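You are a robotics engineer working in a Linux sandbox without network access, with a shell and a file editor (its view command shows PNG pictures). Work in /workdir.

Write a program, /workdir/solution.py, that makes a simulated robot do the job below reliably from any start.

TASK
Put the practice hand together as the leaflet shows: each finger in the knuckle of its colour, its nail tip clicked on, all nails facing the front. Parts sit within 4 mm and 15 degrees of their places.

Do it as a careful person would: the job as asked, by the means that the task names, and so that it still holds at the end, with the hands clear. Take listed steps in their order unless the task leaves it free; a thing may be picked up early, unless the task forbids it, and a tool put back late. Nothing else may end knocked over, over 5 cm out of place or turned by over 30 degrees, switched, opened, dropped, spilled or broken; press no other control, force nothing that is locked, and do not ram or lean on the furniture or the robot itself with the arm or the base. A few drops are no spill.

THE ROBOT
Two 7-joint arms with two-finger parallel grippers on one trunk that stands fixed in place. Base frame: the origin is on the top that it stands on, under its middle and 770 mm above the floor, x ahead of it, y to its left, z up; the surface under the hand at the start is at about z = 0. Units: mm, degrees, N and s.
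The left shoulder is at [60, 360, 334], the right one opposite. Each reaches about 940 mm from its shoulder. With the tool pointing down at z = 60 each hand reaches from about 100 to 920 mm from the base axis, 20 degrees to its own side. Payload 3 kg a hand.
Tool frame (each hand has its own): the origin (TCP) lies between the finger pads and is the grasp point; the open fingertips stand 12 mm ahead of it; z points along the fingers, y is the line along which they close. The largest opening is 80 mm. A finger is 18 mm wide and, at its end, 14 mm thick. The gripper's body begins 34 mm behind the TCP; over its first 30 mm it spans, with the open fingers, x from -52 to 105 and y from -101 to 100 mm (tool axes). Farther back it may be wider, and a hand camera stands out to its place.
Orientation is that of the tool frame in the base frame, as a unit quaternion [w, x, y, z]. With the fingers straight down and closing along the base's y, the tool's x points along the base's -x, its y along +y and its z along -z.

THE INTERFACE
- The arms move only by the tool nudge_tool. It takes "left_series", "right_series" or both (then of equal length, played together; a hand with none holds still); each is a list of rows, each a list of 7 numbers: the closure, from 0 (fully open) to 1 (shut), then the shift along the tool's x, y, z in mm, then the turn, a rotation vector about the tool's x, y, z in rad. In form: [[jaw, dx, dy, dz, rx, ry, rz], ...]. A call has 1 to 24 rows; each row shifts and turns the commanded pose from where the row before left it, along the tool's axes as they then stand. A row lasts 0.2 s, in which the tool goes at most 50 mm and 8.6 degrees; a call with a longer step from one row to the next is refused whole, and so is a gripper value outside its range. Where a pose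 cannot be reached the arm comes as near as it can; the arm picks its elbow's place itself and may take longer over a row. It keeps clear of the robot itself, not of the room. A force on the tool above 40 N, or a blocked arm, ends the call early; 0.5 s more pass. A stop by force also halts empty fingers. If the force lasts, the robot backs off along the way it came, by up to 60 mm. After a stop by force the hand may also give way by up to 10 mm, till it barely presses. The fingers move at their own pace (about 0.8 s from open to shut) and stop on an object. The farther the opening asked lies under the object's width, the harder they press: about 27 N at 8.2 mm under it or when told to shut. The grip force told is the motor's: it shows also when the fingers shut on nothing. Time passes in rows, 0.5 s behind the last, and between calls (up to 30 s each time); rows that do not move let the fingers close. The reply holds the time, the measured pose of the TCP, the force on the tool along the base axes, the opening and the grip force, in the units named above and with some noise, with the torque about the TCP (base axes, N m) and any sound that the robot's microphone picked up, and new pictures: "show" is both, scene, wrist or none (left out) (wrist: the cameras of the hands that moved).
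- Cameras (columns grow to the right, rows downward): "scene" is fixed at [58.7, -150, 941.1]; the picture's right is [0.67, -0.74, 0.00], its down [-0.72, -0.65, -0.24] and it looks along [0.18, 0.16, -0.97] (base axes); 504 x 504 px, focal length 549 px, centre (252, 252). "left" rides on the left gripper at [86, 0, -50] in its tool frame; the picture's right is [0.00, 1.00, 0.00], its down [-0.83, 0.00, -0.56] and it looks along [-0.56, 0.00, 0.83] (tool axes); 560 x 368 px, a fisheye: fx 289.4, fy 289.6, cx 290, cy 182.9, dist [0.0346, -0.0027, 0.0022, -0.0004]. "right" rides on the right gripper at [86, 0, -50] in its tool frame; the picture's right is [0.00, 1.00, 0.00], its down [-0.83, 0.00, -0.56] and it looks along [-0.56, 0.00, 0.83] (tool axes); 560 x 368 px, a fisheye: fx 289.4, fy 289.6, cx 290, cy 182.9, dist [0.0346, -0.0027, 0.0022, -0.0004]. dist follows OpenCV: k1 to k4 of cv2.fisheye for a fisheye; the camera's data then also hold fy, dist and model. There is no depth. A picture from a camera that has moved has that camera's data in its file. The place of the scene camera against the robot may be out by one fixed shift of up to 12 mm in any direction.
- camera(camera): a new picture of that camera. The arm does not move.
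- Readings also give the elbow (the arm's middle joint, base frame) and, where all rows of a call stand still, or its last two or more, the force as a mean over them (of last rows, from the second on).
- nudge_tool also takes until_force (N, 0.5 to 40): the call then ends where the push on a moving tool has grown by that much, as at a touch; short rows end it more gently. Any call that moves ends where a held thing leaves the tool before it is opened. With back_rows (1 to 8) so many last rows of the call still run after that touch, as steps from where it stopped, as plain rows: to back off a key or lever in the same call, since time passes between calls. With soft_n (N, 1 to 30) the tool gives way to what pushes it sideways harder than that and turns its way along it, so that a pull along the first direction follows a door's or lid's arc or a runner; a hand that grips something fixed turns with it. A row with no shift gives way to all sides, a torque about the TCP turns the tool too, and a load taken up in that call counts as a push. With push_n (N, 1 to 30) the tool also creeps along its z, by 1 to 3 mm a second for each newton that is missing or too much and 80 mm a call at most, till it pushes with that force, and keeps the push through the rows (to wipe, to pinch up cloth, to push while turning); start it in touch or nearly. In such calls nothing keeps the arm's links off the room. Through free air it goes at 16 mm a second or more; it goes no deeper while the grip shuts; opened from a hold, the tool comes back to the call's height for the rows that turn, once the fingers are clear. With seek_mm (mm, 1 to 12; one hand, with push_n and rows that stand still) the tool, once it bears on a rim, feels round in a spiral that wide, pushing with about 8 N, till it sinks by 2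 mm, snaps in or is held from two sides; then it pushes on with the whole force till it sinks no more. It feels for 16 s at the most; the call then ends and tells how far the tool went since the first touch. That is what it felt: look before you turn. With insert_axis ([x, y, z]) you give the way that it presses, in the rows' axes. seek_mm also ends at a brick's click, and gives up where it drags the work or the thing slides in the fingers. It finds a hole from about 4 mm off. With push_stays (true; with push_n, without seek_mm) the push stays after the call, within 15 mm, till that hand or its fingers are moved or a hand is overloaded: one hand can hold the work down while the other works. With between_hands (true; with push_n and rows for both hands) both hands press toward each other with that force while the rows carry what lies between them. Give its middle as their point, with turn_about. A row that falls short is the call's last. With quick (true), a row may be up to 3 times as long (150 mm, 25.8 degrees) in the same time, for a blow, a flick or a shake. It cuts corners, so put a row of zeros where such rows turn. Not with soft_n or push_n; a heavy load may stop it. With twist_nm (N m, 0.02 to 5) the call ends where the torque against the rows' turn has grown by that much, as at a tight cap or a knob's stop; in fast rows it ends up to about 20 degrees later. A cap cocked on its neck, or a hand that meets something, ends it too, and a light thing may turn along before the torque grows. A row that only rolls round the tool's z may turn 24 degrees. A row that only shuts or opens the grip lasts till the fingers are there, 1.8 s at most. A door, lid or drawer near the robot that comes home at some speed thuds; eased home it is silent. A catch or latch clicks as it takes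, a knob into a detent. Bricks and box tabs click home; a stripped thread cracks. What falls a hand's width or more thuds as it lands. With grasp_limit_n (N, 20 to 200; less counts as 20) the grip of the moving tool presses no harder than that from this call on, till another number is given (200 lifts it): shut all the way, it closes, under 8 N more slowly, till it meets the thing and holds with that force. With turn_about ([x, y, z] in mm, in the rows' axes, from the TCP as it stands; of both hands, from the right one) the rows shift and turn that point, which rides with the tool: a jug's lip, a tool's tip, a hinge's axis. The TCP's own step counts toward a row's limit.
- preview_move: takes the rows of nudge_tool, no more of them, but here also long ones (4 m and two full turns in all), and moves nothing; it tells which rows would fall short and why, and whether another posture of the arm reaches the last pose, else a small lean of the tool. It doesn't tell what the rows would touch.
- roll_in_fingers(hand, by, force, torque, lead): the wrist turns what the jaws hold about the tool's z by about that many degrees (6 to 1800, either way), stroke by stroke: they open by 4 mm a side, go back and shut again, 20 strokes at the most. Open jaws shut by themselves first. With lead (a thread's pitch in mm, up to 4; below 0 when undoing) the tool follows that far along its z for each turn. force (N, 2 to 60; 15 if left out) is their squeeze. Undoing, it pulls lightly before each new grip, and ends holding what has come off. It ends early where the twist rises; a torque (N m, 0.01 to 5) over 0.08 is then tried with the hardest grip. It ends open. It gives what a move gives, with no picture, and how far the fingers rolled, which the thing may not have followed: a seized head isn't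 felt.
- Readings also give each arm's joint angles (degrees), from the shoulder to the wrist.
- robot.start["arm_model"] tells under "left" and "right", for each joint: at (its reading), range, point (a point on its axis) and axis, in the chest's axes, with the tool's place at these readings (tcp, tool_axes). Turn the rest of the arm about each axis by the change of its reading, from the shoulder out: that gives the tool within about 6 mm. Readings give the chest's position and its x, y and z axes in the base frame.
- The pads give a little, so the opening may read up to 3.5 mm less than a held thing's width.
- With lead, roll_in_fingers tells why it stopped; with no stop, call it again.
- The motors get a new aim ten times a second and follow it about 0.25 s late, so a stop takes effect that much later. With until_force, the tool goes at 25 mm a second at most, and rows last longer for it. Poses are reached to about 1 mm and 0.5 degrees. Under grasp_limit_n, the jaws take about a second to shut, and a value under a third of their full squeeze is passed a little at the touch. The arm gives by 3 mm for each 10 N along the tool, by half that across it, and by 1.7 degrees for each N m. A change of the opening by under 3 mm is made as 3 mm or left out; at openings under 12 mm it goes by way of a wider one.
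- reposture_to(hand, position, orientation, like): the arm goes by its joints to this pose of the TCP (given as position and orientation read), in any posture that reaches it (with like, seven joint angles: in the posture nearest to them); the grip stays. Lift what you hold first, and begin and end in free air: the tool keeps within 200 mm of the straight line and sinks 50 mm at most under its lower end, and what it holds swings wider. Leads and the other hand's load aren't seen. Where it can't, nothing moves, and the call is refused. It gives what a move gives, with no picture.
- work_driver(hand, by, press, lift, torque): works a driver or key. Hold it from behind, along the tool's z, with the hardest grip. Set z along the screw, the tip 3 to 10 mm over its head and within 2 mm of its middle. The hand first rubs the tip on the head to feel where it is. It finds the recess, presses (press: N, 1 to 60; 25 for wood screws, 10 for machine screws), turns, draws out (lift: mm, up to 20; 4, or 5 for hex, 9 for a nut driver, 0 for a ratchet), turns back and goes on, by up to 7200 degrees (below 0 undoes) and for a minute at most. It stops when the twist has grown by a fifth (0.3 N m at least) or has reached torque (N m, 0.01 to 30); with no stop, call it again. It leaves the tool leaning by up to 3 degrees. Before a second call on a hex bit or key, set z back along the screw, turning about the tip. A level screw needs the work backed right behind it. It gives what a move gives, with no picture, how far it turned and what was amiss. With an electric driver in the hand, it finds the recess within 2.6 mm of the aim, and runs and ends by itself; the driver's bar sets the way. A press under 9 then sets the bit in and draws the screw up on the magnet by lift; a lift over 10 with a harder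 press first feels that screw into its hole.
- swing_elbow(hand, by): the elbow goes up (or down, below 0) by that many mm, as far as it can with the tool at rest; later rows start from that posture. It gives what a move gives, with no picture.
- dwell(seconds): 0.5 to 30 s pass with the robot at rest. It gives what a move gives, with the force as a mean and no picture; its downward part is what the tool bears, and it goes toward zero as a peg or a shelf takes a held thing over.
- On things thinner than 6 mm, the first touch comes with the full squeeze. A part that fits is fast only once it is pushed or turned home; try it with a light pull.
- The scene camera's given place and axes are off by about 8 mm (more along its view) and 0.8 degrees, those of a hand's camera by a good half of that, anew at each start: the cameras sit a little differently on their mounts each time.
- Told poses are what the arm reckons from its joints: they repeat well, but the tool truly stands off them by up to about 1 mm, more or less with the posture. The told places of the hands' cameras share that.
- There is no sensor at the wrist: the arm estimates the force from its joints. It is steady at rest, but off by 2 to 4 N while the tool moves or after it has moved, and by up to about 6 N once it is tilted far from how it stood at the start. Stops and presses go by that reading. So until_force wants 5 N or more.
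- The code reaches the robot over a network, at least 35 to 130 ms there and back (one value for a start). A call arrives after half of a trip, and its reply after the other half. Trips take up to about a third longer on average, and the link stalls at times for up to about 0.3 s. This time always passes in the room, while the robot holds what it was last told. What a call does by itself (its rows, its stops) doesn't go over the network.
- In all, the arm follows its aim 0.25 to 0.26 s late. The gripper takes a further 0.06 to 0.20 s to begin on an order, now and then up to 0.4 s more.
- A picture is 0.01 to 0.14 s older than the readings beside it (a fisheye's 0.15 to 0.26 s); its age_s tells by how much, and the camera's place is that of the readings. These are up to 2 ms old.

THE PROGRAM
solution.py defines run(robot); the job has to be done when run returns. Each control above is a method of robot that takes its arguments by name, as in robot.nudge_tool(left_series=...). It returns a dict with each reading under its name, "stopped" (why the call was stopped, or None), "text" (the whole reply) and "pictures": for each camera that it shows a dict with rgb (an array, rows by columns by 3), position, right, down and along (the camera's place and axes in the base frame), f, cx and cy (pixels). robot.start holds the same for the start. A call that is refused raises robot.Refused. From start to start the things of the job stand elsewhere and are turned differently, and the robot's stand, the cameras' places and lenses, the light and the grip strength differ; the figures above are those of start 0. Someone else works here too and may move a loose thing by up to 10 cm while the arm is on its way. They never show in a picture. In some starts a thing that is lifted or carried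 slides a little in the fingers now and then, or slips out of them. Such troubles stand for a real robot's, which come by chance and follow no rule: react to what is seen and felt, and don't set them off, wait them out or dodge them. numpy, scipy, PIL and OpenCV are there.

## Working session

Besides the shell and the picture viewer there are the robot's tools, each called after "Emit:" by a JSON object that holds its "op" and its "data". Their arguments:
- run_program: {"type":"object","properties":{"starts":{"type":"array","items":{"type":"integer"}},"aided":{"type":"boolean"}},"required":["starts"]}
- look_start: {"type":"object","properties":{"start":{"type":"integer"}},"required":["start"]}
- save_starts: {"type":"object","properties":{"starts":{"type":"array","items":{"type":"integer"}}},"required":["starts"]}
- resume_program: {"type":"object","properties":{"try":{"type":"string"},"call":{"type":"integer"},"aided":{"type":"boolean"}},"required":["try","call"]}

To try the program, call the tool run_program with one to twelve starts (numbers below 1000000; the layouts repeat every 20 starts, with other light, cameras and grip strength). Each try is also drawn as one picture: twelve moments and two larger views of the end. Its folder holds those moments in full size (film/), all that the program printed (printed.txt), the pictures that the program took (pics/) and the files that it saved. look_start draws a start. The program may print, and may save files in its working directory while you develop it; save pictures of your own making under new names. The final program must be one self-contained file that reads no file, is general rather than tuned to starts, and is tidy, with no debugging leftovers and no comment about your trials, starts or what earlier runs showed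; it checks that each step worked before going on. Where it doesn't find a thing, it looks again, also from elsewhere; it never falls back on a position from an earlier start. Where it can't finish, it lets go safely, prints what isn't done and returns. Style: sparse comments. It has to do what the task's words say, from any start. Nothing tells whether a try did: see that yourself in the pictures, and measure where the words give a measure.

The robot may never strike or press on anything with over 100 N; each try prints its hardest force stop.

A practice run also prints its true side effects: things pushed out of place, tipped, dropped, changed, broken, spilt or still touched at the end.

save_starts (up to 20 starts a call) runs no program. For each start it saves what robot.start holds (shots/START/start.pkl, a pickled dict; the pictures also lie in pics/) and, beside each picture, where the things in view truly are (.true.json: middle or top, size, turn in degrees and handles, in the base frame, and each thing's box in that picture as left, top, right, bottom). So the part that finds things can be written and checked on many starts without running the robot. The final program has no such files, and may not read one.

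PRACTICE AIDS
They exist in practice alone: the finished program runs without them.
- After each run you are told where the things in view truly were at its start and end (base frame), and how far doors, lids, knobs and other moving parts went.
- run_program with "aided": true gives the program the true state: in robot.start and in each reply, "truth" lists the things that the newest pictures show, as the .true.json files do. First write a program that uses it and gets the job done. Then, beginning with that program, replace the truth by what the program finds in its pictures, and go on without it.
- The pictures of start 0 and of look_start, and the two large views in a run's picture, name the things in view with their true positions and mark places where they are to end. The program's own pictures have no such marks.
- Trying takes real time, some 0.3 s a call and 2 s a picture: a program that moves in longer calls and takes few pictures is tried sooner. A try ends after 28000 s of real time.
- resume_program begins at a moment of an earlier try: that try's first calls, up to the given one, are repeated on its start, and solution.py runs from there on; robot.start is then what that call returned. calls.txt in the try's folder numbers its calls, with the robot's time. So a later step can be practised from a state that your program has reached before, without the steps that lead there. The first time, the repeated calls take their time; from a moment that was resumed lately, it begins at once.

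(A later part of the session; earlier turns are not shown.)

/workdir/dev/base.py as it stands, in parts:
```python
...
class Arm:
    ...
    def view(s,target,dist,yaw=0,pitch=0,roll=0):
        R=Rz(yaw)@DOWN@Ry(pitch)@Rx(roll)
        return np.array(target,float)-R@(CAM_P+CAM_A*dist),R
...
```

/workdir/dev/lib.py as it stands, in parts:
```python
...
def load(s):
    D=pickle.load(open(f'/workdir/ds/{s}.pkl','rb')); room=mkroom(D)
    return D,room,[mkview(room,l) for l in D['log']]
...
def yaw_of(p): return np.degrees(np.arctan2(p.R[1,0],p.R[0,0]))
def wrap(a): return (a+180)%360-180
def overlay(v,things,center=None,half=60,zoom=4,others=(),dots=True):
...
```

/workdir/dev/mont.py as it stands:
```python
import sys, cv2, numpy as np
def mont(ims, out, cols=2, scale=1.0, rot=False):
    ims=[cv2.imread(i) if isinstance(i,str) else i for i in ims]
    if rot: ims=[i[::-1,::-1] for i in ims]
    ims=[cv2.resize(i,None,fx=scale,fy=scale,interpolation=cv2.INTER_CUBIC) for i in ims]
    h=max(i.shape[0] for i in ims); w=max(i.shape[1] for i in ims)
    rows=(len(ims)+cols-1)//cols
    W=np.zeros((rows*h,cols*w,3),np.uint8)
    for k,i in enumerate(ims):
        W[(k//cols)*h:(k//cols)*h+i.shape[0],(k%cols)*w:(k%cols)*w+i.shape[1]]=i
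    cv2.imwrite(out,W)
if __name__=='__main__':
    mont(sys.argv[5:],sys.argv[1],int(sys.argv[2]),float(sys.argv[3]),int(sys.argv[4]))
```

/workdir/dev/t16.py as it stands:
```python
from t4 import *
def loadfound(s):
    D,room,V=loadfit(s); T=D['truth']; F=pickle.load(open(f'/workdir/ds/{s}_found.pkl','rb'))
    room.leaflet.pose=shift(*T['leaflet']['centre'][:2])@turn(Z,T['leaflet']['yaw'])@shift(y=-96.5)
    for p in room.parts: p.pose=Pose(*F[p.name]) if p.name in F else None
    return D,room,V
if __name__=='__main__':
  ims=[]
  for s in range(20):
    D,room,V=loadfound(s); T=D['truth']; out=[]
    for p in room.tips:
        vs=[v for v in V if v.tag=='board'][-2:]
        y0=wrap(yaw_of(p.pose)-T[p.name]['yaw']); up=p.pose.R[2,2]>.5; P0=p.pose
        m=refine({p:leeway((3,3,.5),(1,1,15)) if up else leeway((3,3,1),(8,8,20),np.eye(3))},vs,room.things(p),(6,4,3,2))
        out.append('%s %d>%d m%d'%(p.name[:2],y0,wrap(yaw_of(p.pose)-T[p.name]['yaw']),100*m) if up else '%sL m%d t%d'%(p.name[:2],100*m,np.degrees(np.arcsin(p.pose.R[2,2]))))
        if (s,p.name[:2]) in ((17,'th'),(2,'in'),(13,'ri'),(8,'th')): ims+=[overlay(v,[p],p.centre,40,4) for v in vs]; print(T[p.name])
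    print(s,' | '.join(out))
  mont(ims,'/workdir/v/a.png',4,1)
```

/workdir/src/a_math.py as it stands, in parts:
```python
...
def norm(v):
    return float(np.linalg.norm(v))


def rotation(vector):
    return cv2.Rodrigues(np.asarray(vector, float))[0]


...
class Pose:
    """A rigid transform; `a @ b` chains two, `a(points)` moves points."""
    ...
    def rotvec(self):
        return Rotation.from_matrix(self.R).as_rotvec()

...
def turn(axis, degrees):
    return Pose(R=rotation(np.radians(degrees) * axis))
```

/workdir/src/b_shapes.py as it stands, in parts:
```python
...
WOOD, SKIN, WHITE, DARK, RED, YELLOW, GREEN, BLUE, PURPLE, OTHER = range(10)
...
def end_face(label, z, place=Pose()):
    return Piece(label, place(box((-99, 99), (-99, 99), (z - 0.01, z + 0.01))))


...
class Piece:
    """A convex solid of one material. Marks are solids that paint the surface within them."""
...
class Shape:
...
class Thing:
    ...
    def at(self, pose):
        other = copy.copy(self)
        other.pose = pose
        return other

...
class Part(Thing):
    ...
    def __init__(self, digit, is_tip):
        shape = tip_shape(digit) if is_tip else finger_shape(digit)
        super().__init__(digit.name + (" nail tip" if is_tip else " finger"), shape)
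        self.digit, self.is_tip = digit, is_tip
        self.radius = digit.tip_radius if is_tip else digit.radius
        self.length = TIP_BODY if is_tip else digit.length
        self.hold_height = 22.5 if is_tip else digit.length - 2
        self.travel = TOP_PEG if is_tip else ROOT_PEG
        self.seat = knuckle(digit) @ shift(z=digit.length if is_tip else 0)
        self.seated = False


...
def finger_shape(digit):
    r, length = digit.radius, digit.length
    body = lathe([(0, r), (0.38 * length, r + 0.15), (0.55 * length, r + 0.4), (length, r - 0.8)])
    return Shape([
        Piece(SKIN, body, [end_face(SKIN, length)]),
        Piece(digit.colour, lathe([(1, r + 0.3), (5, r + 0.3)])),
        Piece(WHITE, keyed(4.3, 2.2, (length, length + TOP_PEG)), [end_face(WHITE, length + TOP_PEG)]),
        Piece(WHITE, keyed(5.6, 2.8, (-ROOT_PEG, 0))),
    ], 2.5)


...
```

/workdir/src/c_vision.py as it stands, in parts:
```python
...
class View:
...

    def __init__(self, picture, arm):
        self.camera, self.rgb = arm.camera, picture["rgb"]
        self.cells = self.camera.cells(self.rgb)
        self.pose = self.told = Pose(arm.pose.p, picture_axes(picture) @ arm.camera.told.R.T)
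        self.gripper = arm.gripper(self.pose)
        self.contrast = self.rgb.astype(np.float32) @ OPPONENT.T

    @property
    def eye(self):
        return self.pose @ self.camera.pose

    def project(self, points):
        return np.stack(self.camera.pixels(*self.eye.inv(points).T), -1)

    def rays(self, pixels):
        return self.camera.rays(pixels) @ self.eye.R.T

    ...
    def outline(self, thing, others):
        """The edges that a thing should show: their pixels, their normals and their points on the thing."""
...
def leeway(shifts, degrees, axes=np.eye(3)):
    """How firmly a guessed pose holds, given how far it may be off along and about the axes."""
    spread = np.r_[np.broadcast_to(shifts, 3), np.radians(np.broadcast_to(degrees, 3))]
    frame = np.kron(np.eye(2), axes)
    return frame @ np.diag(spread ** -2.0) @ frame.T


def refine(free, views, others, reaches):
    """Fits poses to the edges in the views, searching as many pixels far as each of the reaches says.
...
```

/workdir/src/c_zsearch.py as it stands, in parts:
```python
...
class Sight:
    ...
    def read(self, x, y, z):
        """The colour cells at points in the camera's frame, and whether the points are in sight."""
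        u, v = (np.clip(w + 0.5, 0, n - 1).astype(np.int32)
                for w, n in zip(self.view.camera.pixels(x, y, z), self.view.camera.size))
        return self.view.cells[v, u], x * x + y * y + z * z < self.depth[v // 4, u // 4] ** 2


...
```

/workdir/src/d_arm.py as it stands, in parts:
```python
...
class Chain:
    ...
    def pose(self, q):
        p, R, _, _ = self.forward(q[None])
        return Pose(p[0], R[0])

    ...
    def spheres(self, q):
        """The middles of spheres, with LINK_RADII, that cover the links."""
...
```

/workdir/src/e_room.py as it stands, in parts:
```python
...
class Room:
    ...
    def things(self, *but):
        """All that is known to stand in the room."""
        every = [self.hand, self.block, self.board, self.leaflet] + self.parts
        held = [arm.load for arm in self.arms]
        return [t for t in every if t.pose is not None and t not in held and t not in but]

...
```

View /workdir/v/a.png

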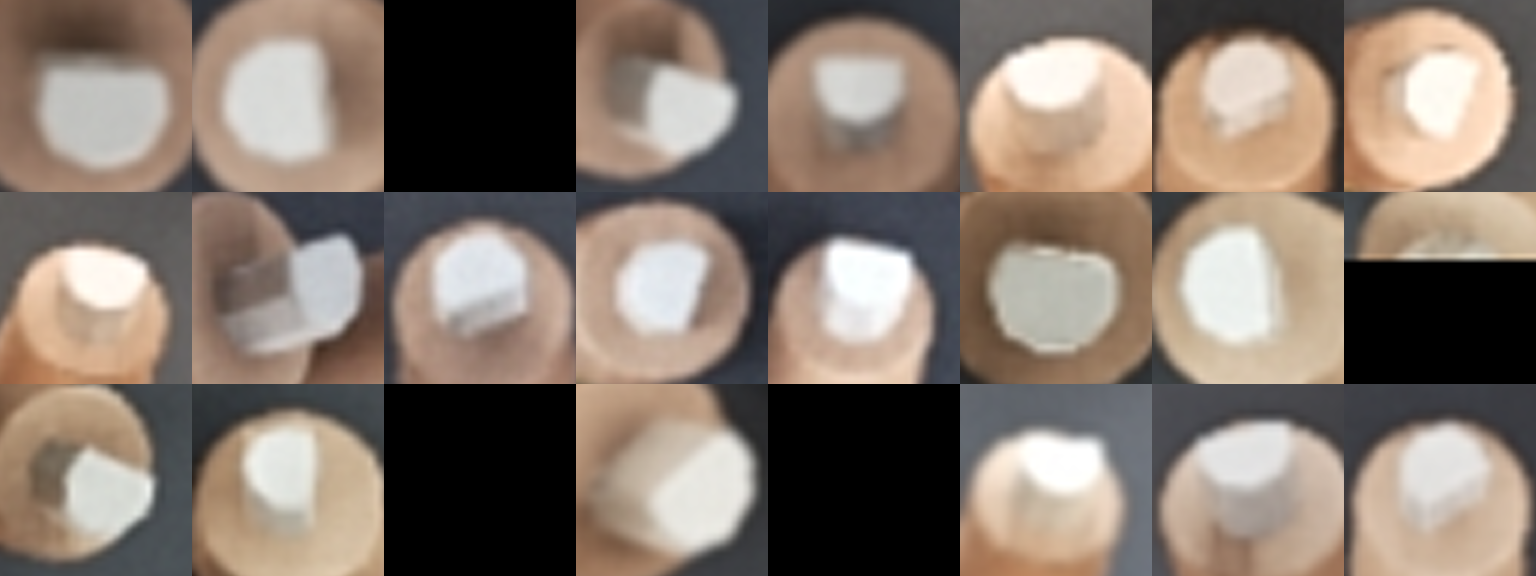

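```bash
cd /workdir && cat >> src/c_vision.py <<'EOF'


def read_turn(finger, views, others):
    """Turns a finger about its axis till its keyed top peg fits the pictures; tells how distinct that fit is."""
    peg, turns_tried, scores = Thing("peg", finger.peg), np.arange(0, 360, 15), []
    for degrees in turns_tried:
        peg.pose = finger.pose @ turn(Z, degrees)
        outlines = [(view, view.outline(peg, others)) for view in views]
        slopes = [view.slopes(o.pixels, o.normals, 1)[:, 2] for view, o in outlines if o]
        scores.append(np.log(8 + np.concatenate(slopes)).mean() if slopes else 0)
    best = turns_tried[np.argmax(scores)]
    peg.pose = finger.pose @ turn(Z, best)
    refine({peg: leeway(0.5, (0.1, 0.1, 20))}, views, others, (2, 1.5, 1.5))
    finger.pose = finger.pose @ Pose(R=rotation((finger.pose.inv @ peg.pose).rotvec[2] * Z))
    return max(scores) - np.max(scores, where=np.abs((turns_tried - best + 180) % 360 - 180) > 40, initial=0)
EOF
python - <<'EOF'
s=open('/workdir/src/b_shapes.py').read()
s=s.replace("""        self.seated = False
""","""        self.peg = None if is_tip else Shape(shape.pieces[2:3], 2)
        self.seated = False
""")
open('/workdir/src/b_shapes.py','w').write(s)
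EOF
cd dev; cat > t17.py <<'EOF'
from t16 import *
if __name__=='__main__':
  E=[]
  for s in map(int,sys.argv[1:]):
    D,room,V=loadfound(s); T=D['truth']; out=[]
    for p in room.fingers:
        if p.pose is None or p.pose.R[2,2]<.5: continue
        def inview(v):
            u=v.project(p.pose((0,0,p.length))); return 30<u[0]<530 and 30<u[1]<330
        vs=sorted([v for v in V if v.side=='right' and inview(v)],key=lambda v:norm(v.eye.p-p.centre))[:2]
        if not vs: continue
        t0=time.time()
        m=refine({p:leeway((3,3,.5),(1,1,.1))},vs,room.things(p),(4,2,2))
        d=read_turn(p,vs,room.things(p)); e=wrap(yaw_of(p.pose)-T[p.name]['yaw']); E.append(e)
        out.append('%s %d (%.2f m%d)'%(p.name[:2],e,d,100*m))
    print(s,' | '.join(out),round(time.time()-t0,2))
  print(np.std(E),np.mean(E))
EOF
python t17.py $(seq 0 19)
```

```text
0 mi 0 (0.35 m62) | ri -2 (0.28 m64) | in 131 (0.17 m54) | li -1 (0.30 m60) | th -2 (0.11 m60) 0.21
1 mi -7 (0.23 m79) | ri 0 (0.28 m68) | in -4 (0.17 m65) | li -10 (0.08 m66) 0.2
2 mi 1 (0.30 m72) | ri -1 (0.21 m73) | in 1 (0.20 m61) | li 0 (0.22 m73) 0.22
3 mi 3 (0.27 m66) | ri 1 (0.30 m62) | in 1 (0.20 m57) | li 0 (0.46 m58) | th -3 (0.30 m71) 0.21
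4 mi -10 (0.13 m75) | ri 2 (0.18 m60) | in 12 (0.25 m64) | li -10 (0.14 m66) 0.21
5 mi 6 (0.15 m77) | ri -16 (0.13 m67) | in 4 (0.23 m60) | li -5 (0.10 m65) 0.2
6 mi -1 (0.22 m70) | ri 0 (0.47 m64) | in -3 (0.32 m50) | li -8 (0.13 m68) 0.2
7  0.33
8 mi -4 (0.23 m76) | ri -6 (0.13 m67) | in -1 (0.20 m61) | li 6 (0.10 m68) 0.21
9 mi -1 (0.22 m61) | ri -8 (0.13 m68) | in -3 (0.30 m60) | li -5 (0.05 m69) | th -4 (0.21 m64) 0.21
10 mi -1 (0.17 m72) | ri 0 (0.35 m70) | in 0 (0.23 m56) | li 13 (0.18 m67) | th 0 (0.23 m61) 0.2
11 mi -15 (0.16 m73) | ri -4 (0.21 m67) | in 0 (0.41 m72) | li -4 (0.14 m67) | th 0 (0.23 m74) 0.2
12 mi 1 (0.20 m75) | ri 0 (0.16 m71) | in -6 (0.23 m66) | li -1 (0.23 m64) 0.2
13 mi 12 (0.23 m69) | ri 0 (0.40 m72) | in 2 (0.27 m53) | li 0 (0.18 m69) | th -1 (0.21 m71) 0.21
14 mi 2 (0.29 m66) | ri -4 (0.20 m61) | in 2 (0.23 m57) | li 0 (0.33 m52) | th -1 (0.21 m71) 0.22
15 mi 2 (0.41 m65) | ri 0 (0.22 m62) | in 1 (0.19 m65) | li 1 (0.36 m59) | th 2 (0.23 m69) 0.21
16 mi -5 (0.31 m66) | ri 1 (0.33 m63) | in 134 (0.25 m64) | li 0 (0.42 m65) | th -7 (0.10 m70) 0.19
17 mi 0 (0.24 m77) | ri -4 (0.34 m71) | in 0 (0.32 m62) | li -1 (0.30 m64) 0.21
18 mi 0 (0.48 m67) | ri 0 (0.28 m60) | in -2 (0.35 m62) | li 0 (0.49 m58) | th 0 (0.25 m73) 0.21
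19 mi 0 (0.25 m69) | ri 0 (0.21 m65) | in -3 (0.25 m57) | li 0 (0.22 m66) 0.21
20.80894466155106 1.7880445273085548
```

```bash
cd /workdir/dev; cat > t18.py <<'EOF'
from t16 import *
ims=[]
for s,n in ((0,'in'),(16,'in'),(5,'ri'),(11,'mi'),(13,'mi'),(10,'li')):
    D,room,V=loadfound(s); T=D['truth']; out=[]
    p=[p for p in room.fingers if p.name[:2]==n][0]
    def inview(v):
        u=v.project(p.pose((0,0,p.length))); return 30<u[0]<530 and 30<u[1]<330
    vs=sorted([v for v in V if v.side=='right' and inview(v)],key=lambda v:norm(v.eye.p-p.centre))[:2]
    m=refine({p:leeway((3,3,.5),(1,1,.1))},vs,room.things(p),(4,2,2))
    p.pose=p.pose@turn(Z,T[p.name]['yaw']-yaw_of(p.pose)); print(s,n,ps(p.pose),[round(norm(v.eye.p-p.pose((0,0,p.length)))) for v in vs])
    for v in vs: ims+=[overlay(v,[p],p.pose((0,0,p.length*.7)),42,4.7)]
mont(ims,'/workdir/v/a.png',4,1)
EOF
python t18.py
```

```text
0 in [328.7  164.37  20.58] [  -0.45   -1.36 -122.99] [166, 171]
16 in [307.98 153.19  19.75] [  -0.13   -0.72 -122.  ] [177, 182]
5 ri [331.96 229.24  20.94] [  0.23   0.25 -57.  ] [167, 181]
11 mi [231.95 267.41  20.62] [  0.07   0.17 -81.  ] [198, 273]
13 mi [232.59 281.02  20.73] [ -0.06  -0.14 -94.  ] [190, 207]
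10 li [221.79 224.14  20.95] [   0.11   -0.48 -110.  ] [212, 216]
```

View /workdir/v/a.png

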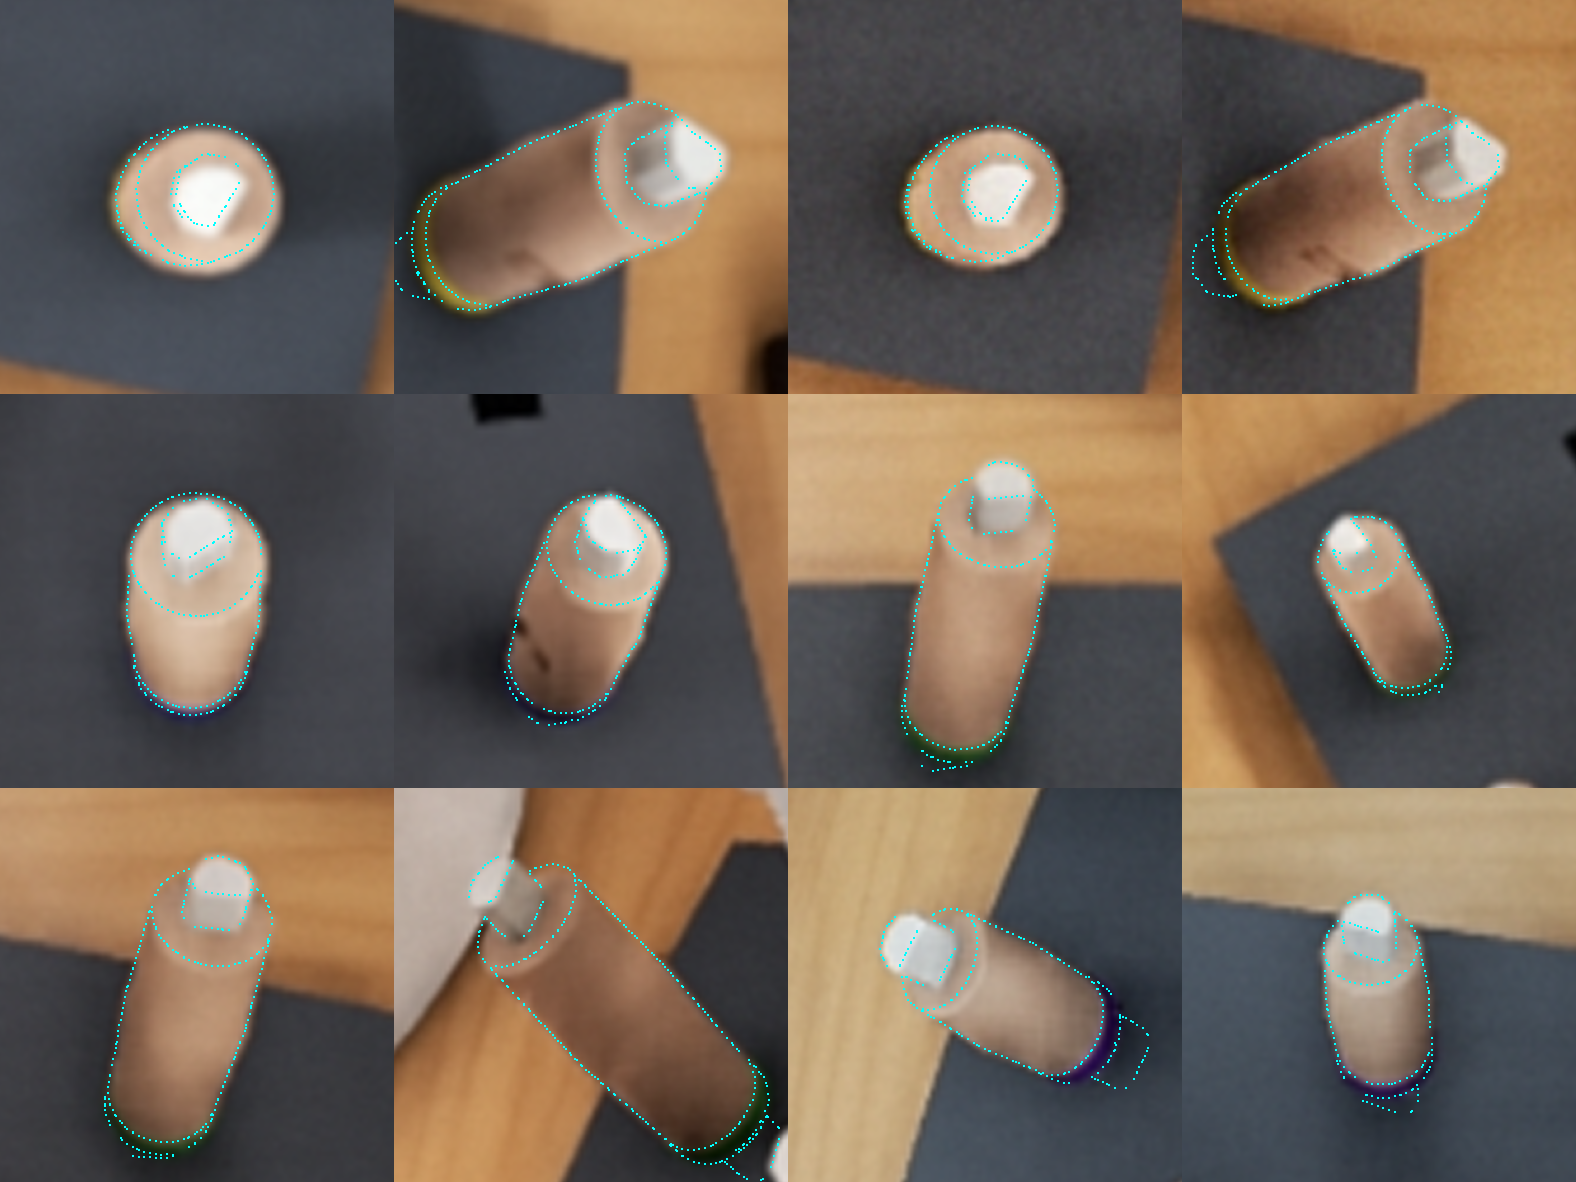

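```bash
cd /workdir && python - <<'EOF'
s=open('/workdir/src/b_shapes.py').read()
s=s.replace("Piece(SKIN, body, [end_face(SKIN, length)]),","Piece(SKIN, body),")
s=s.replace("""        self.peg = None if is_tip else Shape(shape.pieces[2:3], 2)
""","")
open('/workdir/src/b_shapes.py','w').write(s)
s=open('/workdir/src/c_vision.py').read()
a=s.index("def read_turn")
s=s[:a]+'''def read_turn(finger, spread, views, others):
    """Fits a finger of unknown turn: first its body, then its keyed top peg. Tells how distinct the turn is."""
    def contrast(pose):
        outlines = [(view, view.outline(peg.at(pose), others)) for view in views]
        slopes = [view.slopes(o.pixels, o.normals, 1)[:, 2] for view, o in outlines if o]
        return np.log(8 + np.concatenate(slopes)).mean() if slopes else 0

    body, peg = finger.portion(0, 2), finger.portion(2, 3)
    for reach in (6, 3, 2):
        refine({body: spread}, views, [*others, finger.portion(2, 4).at(body.pose)], [reach])
    found = []
    for pose in sorted((body.pose @ turn(Z, a) for a in range(0, 360, 15)), key=contrast, reverse=True):
        if len(found) < 3 and all((pose.inv @ other).angle > 40 for other in found):
            peg.pose = pose
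            refine({peg: leeway((0.5, 0.5, 0.3), (0.1, 0.1, 15))}, views, others, (2, 2, 1.5, 1.5))
            found.append(peg.pose)
    best, second = sorted(found, key=contrast, reverse=True)[:2]
    finger.pose = Pose(body.pose.p, best.R)
    return contrast(best) - contrast(second)
'''
open('/workdir/src/c_vision.py','w').write(s)
s=open('/workdir/src/b_shapes.py').read()
s=s.replace('''    @property
    def centre(self):''','''    def portion(self, first, end):
        return Thing(self.name, Shape(self.shape.pieces[first:end], 4), self.pose)

    @property
    def centre(self):''')
open('/workdir/src/b_shapes.py','w').write(s)
s=open('/workdir/dev/t17.py').read()
s=s.replace("""        m=refine({p:leeway((3,3,.5),(1,1,.1))},vs,room.things(p),(4,2,2))
        d=read_turn(p,vs,room.things(p)); e=""","""        d=read_turn(p,leeway((3,3,.5),(1,1,.1)),vs,room.things(p)); e0=wrap(yaw_of(p.pose)-T[p.name]['yaw'])
        m=refine({p:leeway((1,1,.5),(1,1,8))},vs,room.things(p),(2,1.5))
        e=""").replace("out.append('%s %d (%.2f m%d)'%(p.name[:2],e,d,100*m))","out.append('%s %d>%d (%.2f m%d)'%(p.name[:2],e0,e,d,100*m))")
open('/workdir/dev/t17.py','w').write(s)
EOF
cd dev; python t17.py $(seq 0 19)
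```

```text
0 mi 1>0 (0.29 m83) | ri -3>-4 (0.34 m84) | in -2>-2 (0.23 m80) | li -1>-1 (0.29 m81) | th 2>1 (0.26 m80) 0.32
1 mi -8>-7 (0.17 m92) | ri 0>0 (0.19 m82) | in -6>-6 (0.27 m82) | li -1>-1 (0.21 m81) 0.31
2 mi 3>2 (0.31 m91) | ri -1>-2 (0.20 m93) | in -4>-4 (0.35 m81) | li -1>-1 (0.23 m92) 0.31
3 mi 5>5 (0.38 m78) | ri 1>1 (0.41 m87) | in -9>-10 (0.09 m77) | li 0>0 (0.39 m87) | th 0>0 (0.32 m83) 0.3
4 mi -2>-5 (0.32 m86) | ri 2>1 (0.37 m85) | in 12>8 (0.20 m77) | li 1>0 (0.19 m82) 0.29
5 mi 6>6 (0.29 m92) | ri -8>-8 (0.12 m85) | in 5>3 (0.29 m79) | li -5>-6 (0.11 m84) 0.29
6 mi 0>0 (0.17 m96) | ri 0>0 (0.46 m81) | in -5>-5 (0.26 m72) | li -7>-6 (0.11 m88) 0.28
7  0.4
8 mi 0>0 (0.29 m90) | ri -6>-6 (0.11 m76) | in -1>-1 (0.20 m77) | li 7>6 (0.14 m91) 0.32
9 mi -2>-1 (0.32 m83) | ri -11>-11 (0.12 m79) | in -5>-6 (0.30 m81) | li -4>-3 (0.06 m87) | th 2>2 (0.15 m76) 0.3
10 mi -2>-3 (0.06 m94) | ri 0>1 (0.33 m91) | in 0>-1 (0.26 m77) | li 3>2 (0.15 m87) | th 3>2 (0.36 m77) 0.29
11 mi -15>-13 (0.13 m96) | ri -2>-3 (0.29 m83) | in 0>0 (0.41 m90) | li -3>-3 (0.08 m88) | th 0>0 (0.22 m82) 0.27
12 mi 0>0 (0.23 m95) | ri 0>0 (0.31 m92) | in -6>-7 (0.25 m86) | li -1>0 (0.24 m93) 0.32
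13 mi 10>11 (0.05 m93) | ri 0>0 (0.42 m92) | in 1>0 (0.20 m80) | li 0>0 (0.11 m94) | th -1>-1 (0.25 m82) 0.3
14 mi 2>0 (0.30 m88) | ri 0>0 (0.15 m86) | in 0>0 (0.22 m84) | li 0>1 (0.31 m80) | th -2>-1 (0.21 m91) 0.32
15 mi 2>1 (0.25 m83) | ri 0>-1 (0.25 m80) | in 0>1 (0.16 m88) | li 0>0 (0.36 m93) | th -2>-2 (0.26 m86) 0.29
16 mi 2>0 (0.37 m87) | ri 0>1 (0.40 m81) | in 0>0 (0.22 m84) | li 1>0 (0.40 m87) | th 1>1 (0.24 m89) 0.28
17 mi 2>0 (0.38 m93) | ri -5>-3 (0.18 m94) | in -2>-2 (0.43 m87) | li -1>0 (0.24 m90) 0.32
18 mi -1>-1 (0.49 m91) | ri 0>0 (0.23 m80) | in -2>-1 (0.29 m83) | li 0>-2 (0.46 m87) | th 0>0 (0.20 m93) 0.34
19 mi 5>5 (0.35 m92) | ri -2>-3 (0.19 m82) | in -2>-3 (0.29 m80) | li 0>0 (0.25 m88) 0.34
3.986673861339094 -1.0568735193553316
```

```bash
cd /workdir/dev; cat > t19.py <<'EOF'
from t16 import *
D,room,V=loadfound(1)
for a in room.arms:
    print(a.side,np.degrees(a.chain.limits).round().tolist(),a.chain.axes[0])
L,R=room.arms
for q in ([40,-40,-45,110,0,70,0],[40,-30,-60,120,0,70,0],[30,-25,-70,110,0,80,0],[30,-20,-50,110,0,85,0],[0,-20,-20,110,0,85,0],[-10,-20,0,110,0,85,0]):
    q=np.radians(q); P=L.chain.pose(q); S=L.chain.spheres(q)
    print(np.degrees(q),P.p.round(),P.R[:,2].round(2),round(yaw_of(P@DOWN)),'elbow',S[8:10].mean(0).round(),'min x',(S[4:,0]-LINK_RADII[4:]).min().round(),'max y',(S[:,1]+LINK_RADII).max().round(), R.chain.pose(q).p.round())
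for s in range(0,20,3):
    st=pickle.load(open(f'/workdir/ds/{s}.pkl','rb'))['start']; print(st['left_position'],st['right_position'],np.round(st['pictures']['scene']['position']),st['chest position'])
mont([pickle.load(open(f'/workdir/ds/{s}.pkl','rb'))['start']['pictures']['scene']['rgb'][...,::-1].copy() for s in (1,2,5,9,12,17)],'/workdir/v/a.png',3,0.8)
EOF
python t19.py; ls ../runs/011_start11 ../runs/011_start11/film | head -30
```

```text
left [[-164.0, 164.0], [-99.0, 99.0], [-164.0, 164.0], [6.0, 174.0], [-164.0, 164.0], [-33.0, 179.0], [-209.0, 119.0]] [ 0.  0. -1.]
right [[-164.0, 164.0], [-99.0, 99.0], [-164.0, 164.0], [6.0, 174.0], [-164.0, 164.0], [-33.0, 179.0], [-209.0, 119.0]] [0. 0. 1.]
[ 40. -40. -45. 110.   0.  70.   0.] [519. 491. 631.] [ 0.49 -0.41 -0.77] 13 elbow [-24. 506. 614.] min x -121.0 max y 645.0 [ 519. -491.  631.]
[ 40. -30. -60. 120.   0.  70.   0.] [519. 547. 440.] [ 0.22 -0.38 -0.9 ] 19 elbow [ 12. 493. 628.] min x -95.0 max y 694.0 [ 520. -548.  440.]
[ 30. -25. -70. 110.   0.  80.   0.] [430. 713. 449.] [ 0.23 -0.32 -0.92] 38 elbow [  5. 481. 633.] min x -91.0 max y 845.0 [ 430. -713.  449.]
[ 30. -20. -50. 110.   0.  85.   0.] [504. 548. 482.] [ 0.05 -0.26 -0.96] 18 elbow [ 41. 444. 649.] min x -74.0 max y 665.0 [ 504. -549.  482.]
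[  0. -20. -20. 110.   0.  85.   0.] [491. 532. 533.] [ 0.1  -0.09 -0.99] 19 elbow [ 25. 388. 658.] min x -85.0 max y 608.0 [ 491. -532.  533.]
[-10. -20.   0. 110.   0.  85.   0.] [512. 440. 543.] [ 0.09  0.02 -1.  ] 10 elbow [ 30. 354. 659.] min x -84.0 max y 499.0 [ 512. -440.  543.]
[578.2, 67.2, 293.2] [429.5, -312.4, 331.9] [  59. -150.  941.] [0.1, -0.2, 334.0]
[547.0, 117.5, 294.1] [455.7, -322.8, 348.2] [  6. 149. 995.] [-0.1, -0.1, 333.9]
[565.9, 156.9, 296.7] [481.2, -285.6, 278.6] [122. 570. 697.] [0.0, -0.1, 334.0]
[680.9, 126.0, 287.9] [538.4, -322.6, 309.2] [ -44.  -43. 1321.] [-0.0, -0.1, 334.0]
[589.0, 107.6, 307.3] [482.9, -349.9, 359.9] [-94.   8. 868.] [-0.1, 0.0, 333.9]
[592.1, 146.7, 273.7] [575.4, -317.8, 321.7] [193. 730. 623.] [0.1, 0.1, 334.0]
[659.2, 148.0, 303.4] [448.1, -256.1, 371.8] [ 43. -13. 986.] [0.0, 0.1, 334.2]
../runs/011_start11:
calls.txt
data.pkl
film
film.png
pics
printed.txt
solution.py

../runs/011_start11/film:
00_0s.png
01_6s.png
02_11s.png
03_22s.png
04_29s.png
05_34s.png
06_40s.png
07_48s.png
08_56s.png
09_69s.png
10_74s.png
11_75s.png
```

View /workdir/v/a.png

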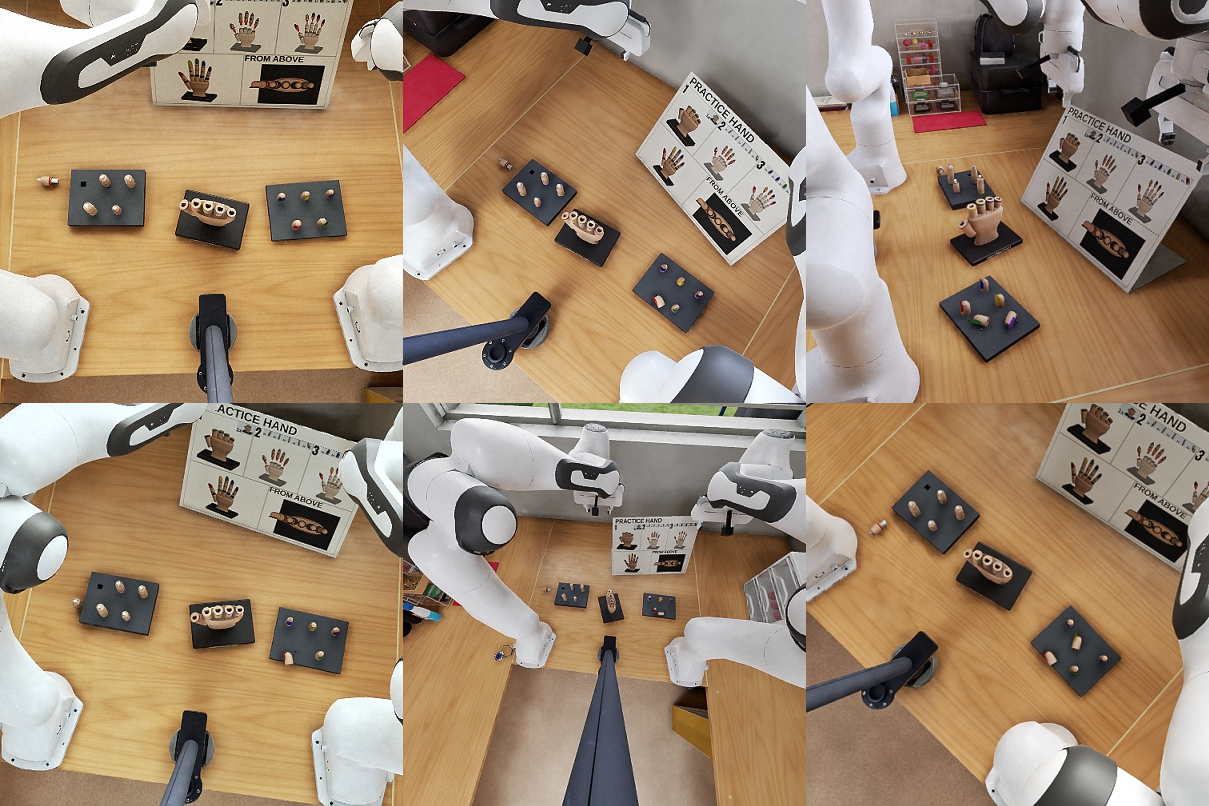

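```bash
cd /workdir/dev; python - <<'EOF'
from lib import *
print([np.round(pickle.load(open(f'/workdir/ds/{s}.pkl','rb'))['start']['pictures']['scene']['position']).tolist() for s in range(20)])
f=sorted(glob.glob('/workdir/runs/010_start6/film/*'))
ims=[cv2.imread(f[i]) for i in (0,6)]; print(ims[0].shape)
D,room,V=load(6)
ims+=[np.ascontiguousarray(v.rgb[::-1,::-1,::-1]) for v in V if v.side=='right'][1:3]
mont(ims,'/workdir/v/a.png',2,0.9)
EOF
```

```text
[[59.0, -150.0, 941.0], [32.0, 25.0, 1043.0], [26.0, -188.0, 1023.0], [6.0, 149.0, 995.0], [65.0, 699.0, 643.0], [197.0, -792.0, 630.0], [122.0, 570.0, 697.0], [-158.0, -50.0, 1320.0], [135.0, -726.0, 632.0], [-44.0, -43.0, 1321.0], [103.0, -179.0, 1026.0], [-88.0, 97.0, 1292.0], [-94.0, 8.0, 868.0], [108.0, 127.0, 984.0], [70.0, -141.0, 1019.0], [193.0, 730.0, 623.0], [-93.0, 246.0, 890.0], [128.0, -174.0, 1038.0], [43.0, -13.0, 986.0], [37.0, 142.0, 934.0]]
(400, 640, 3)
```

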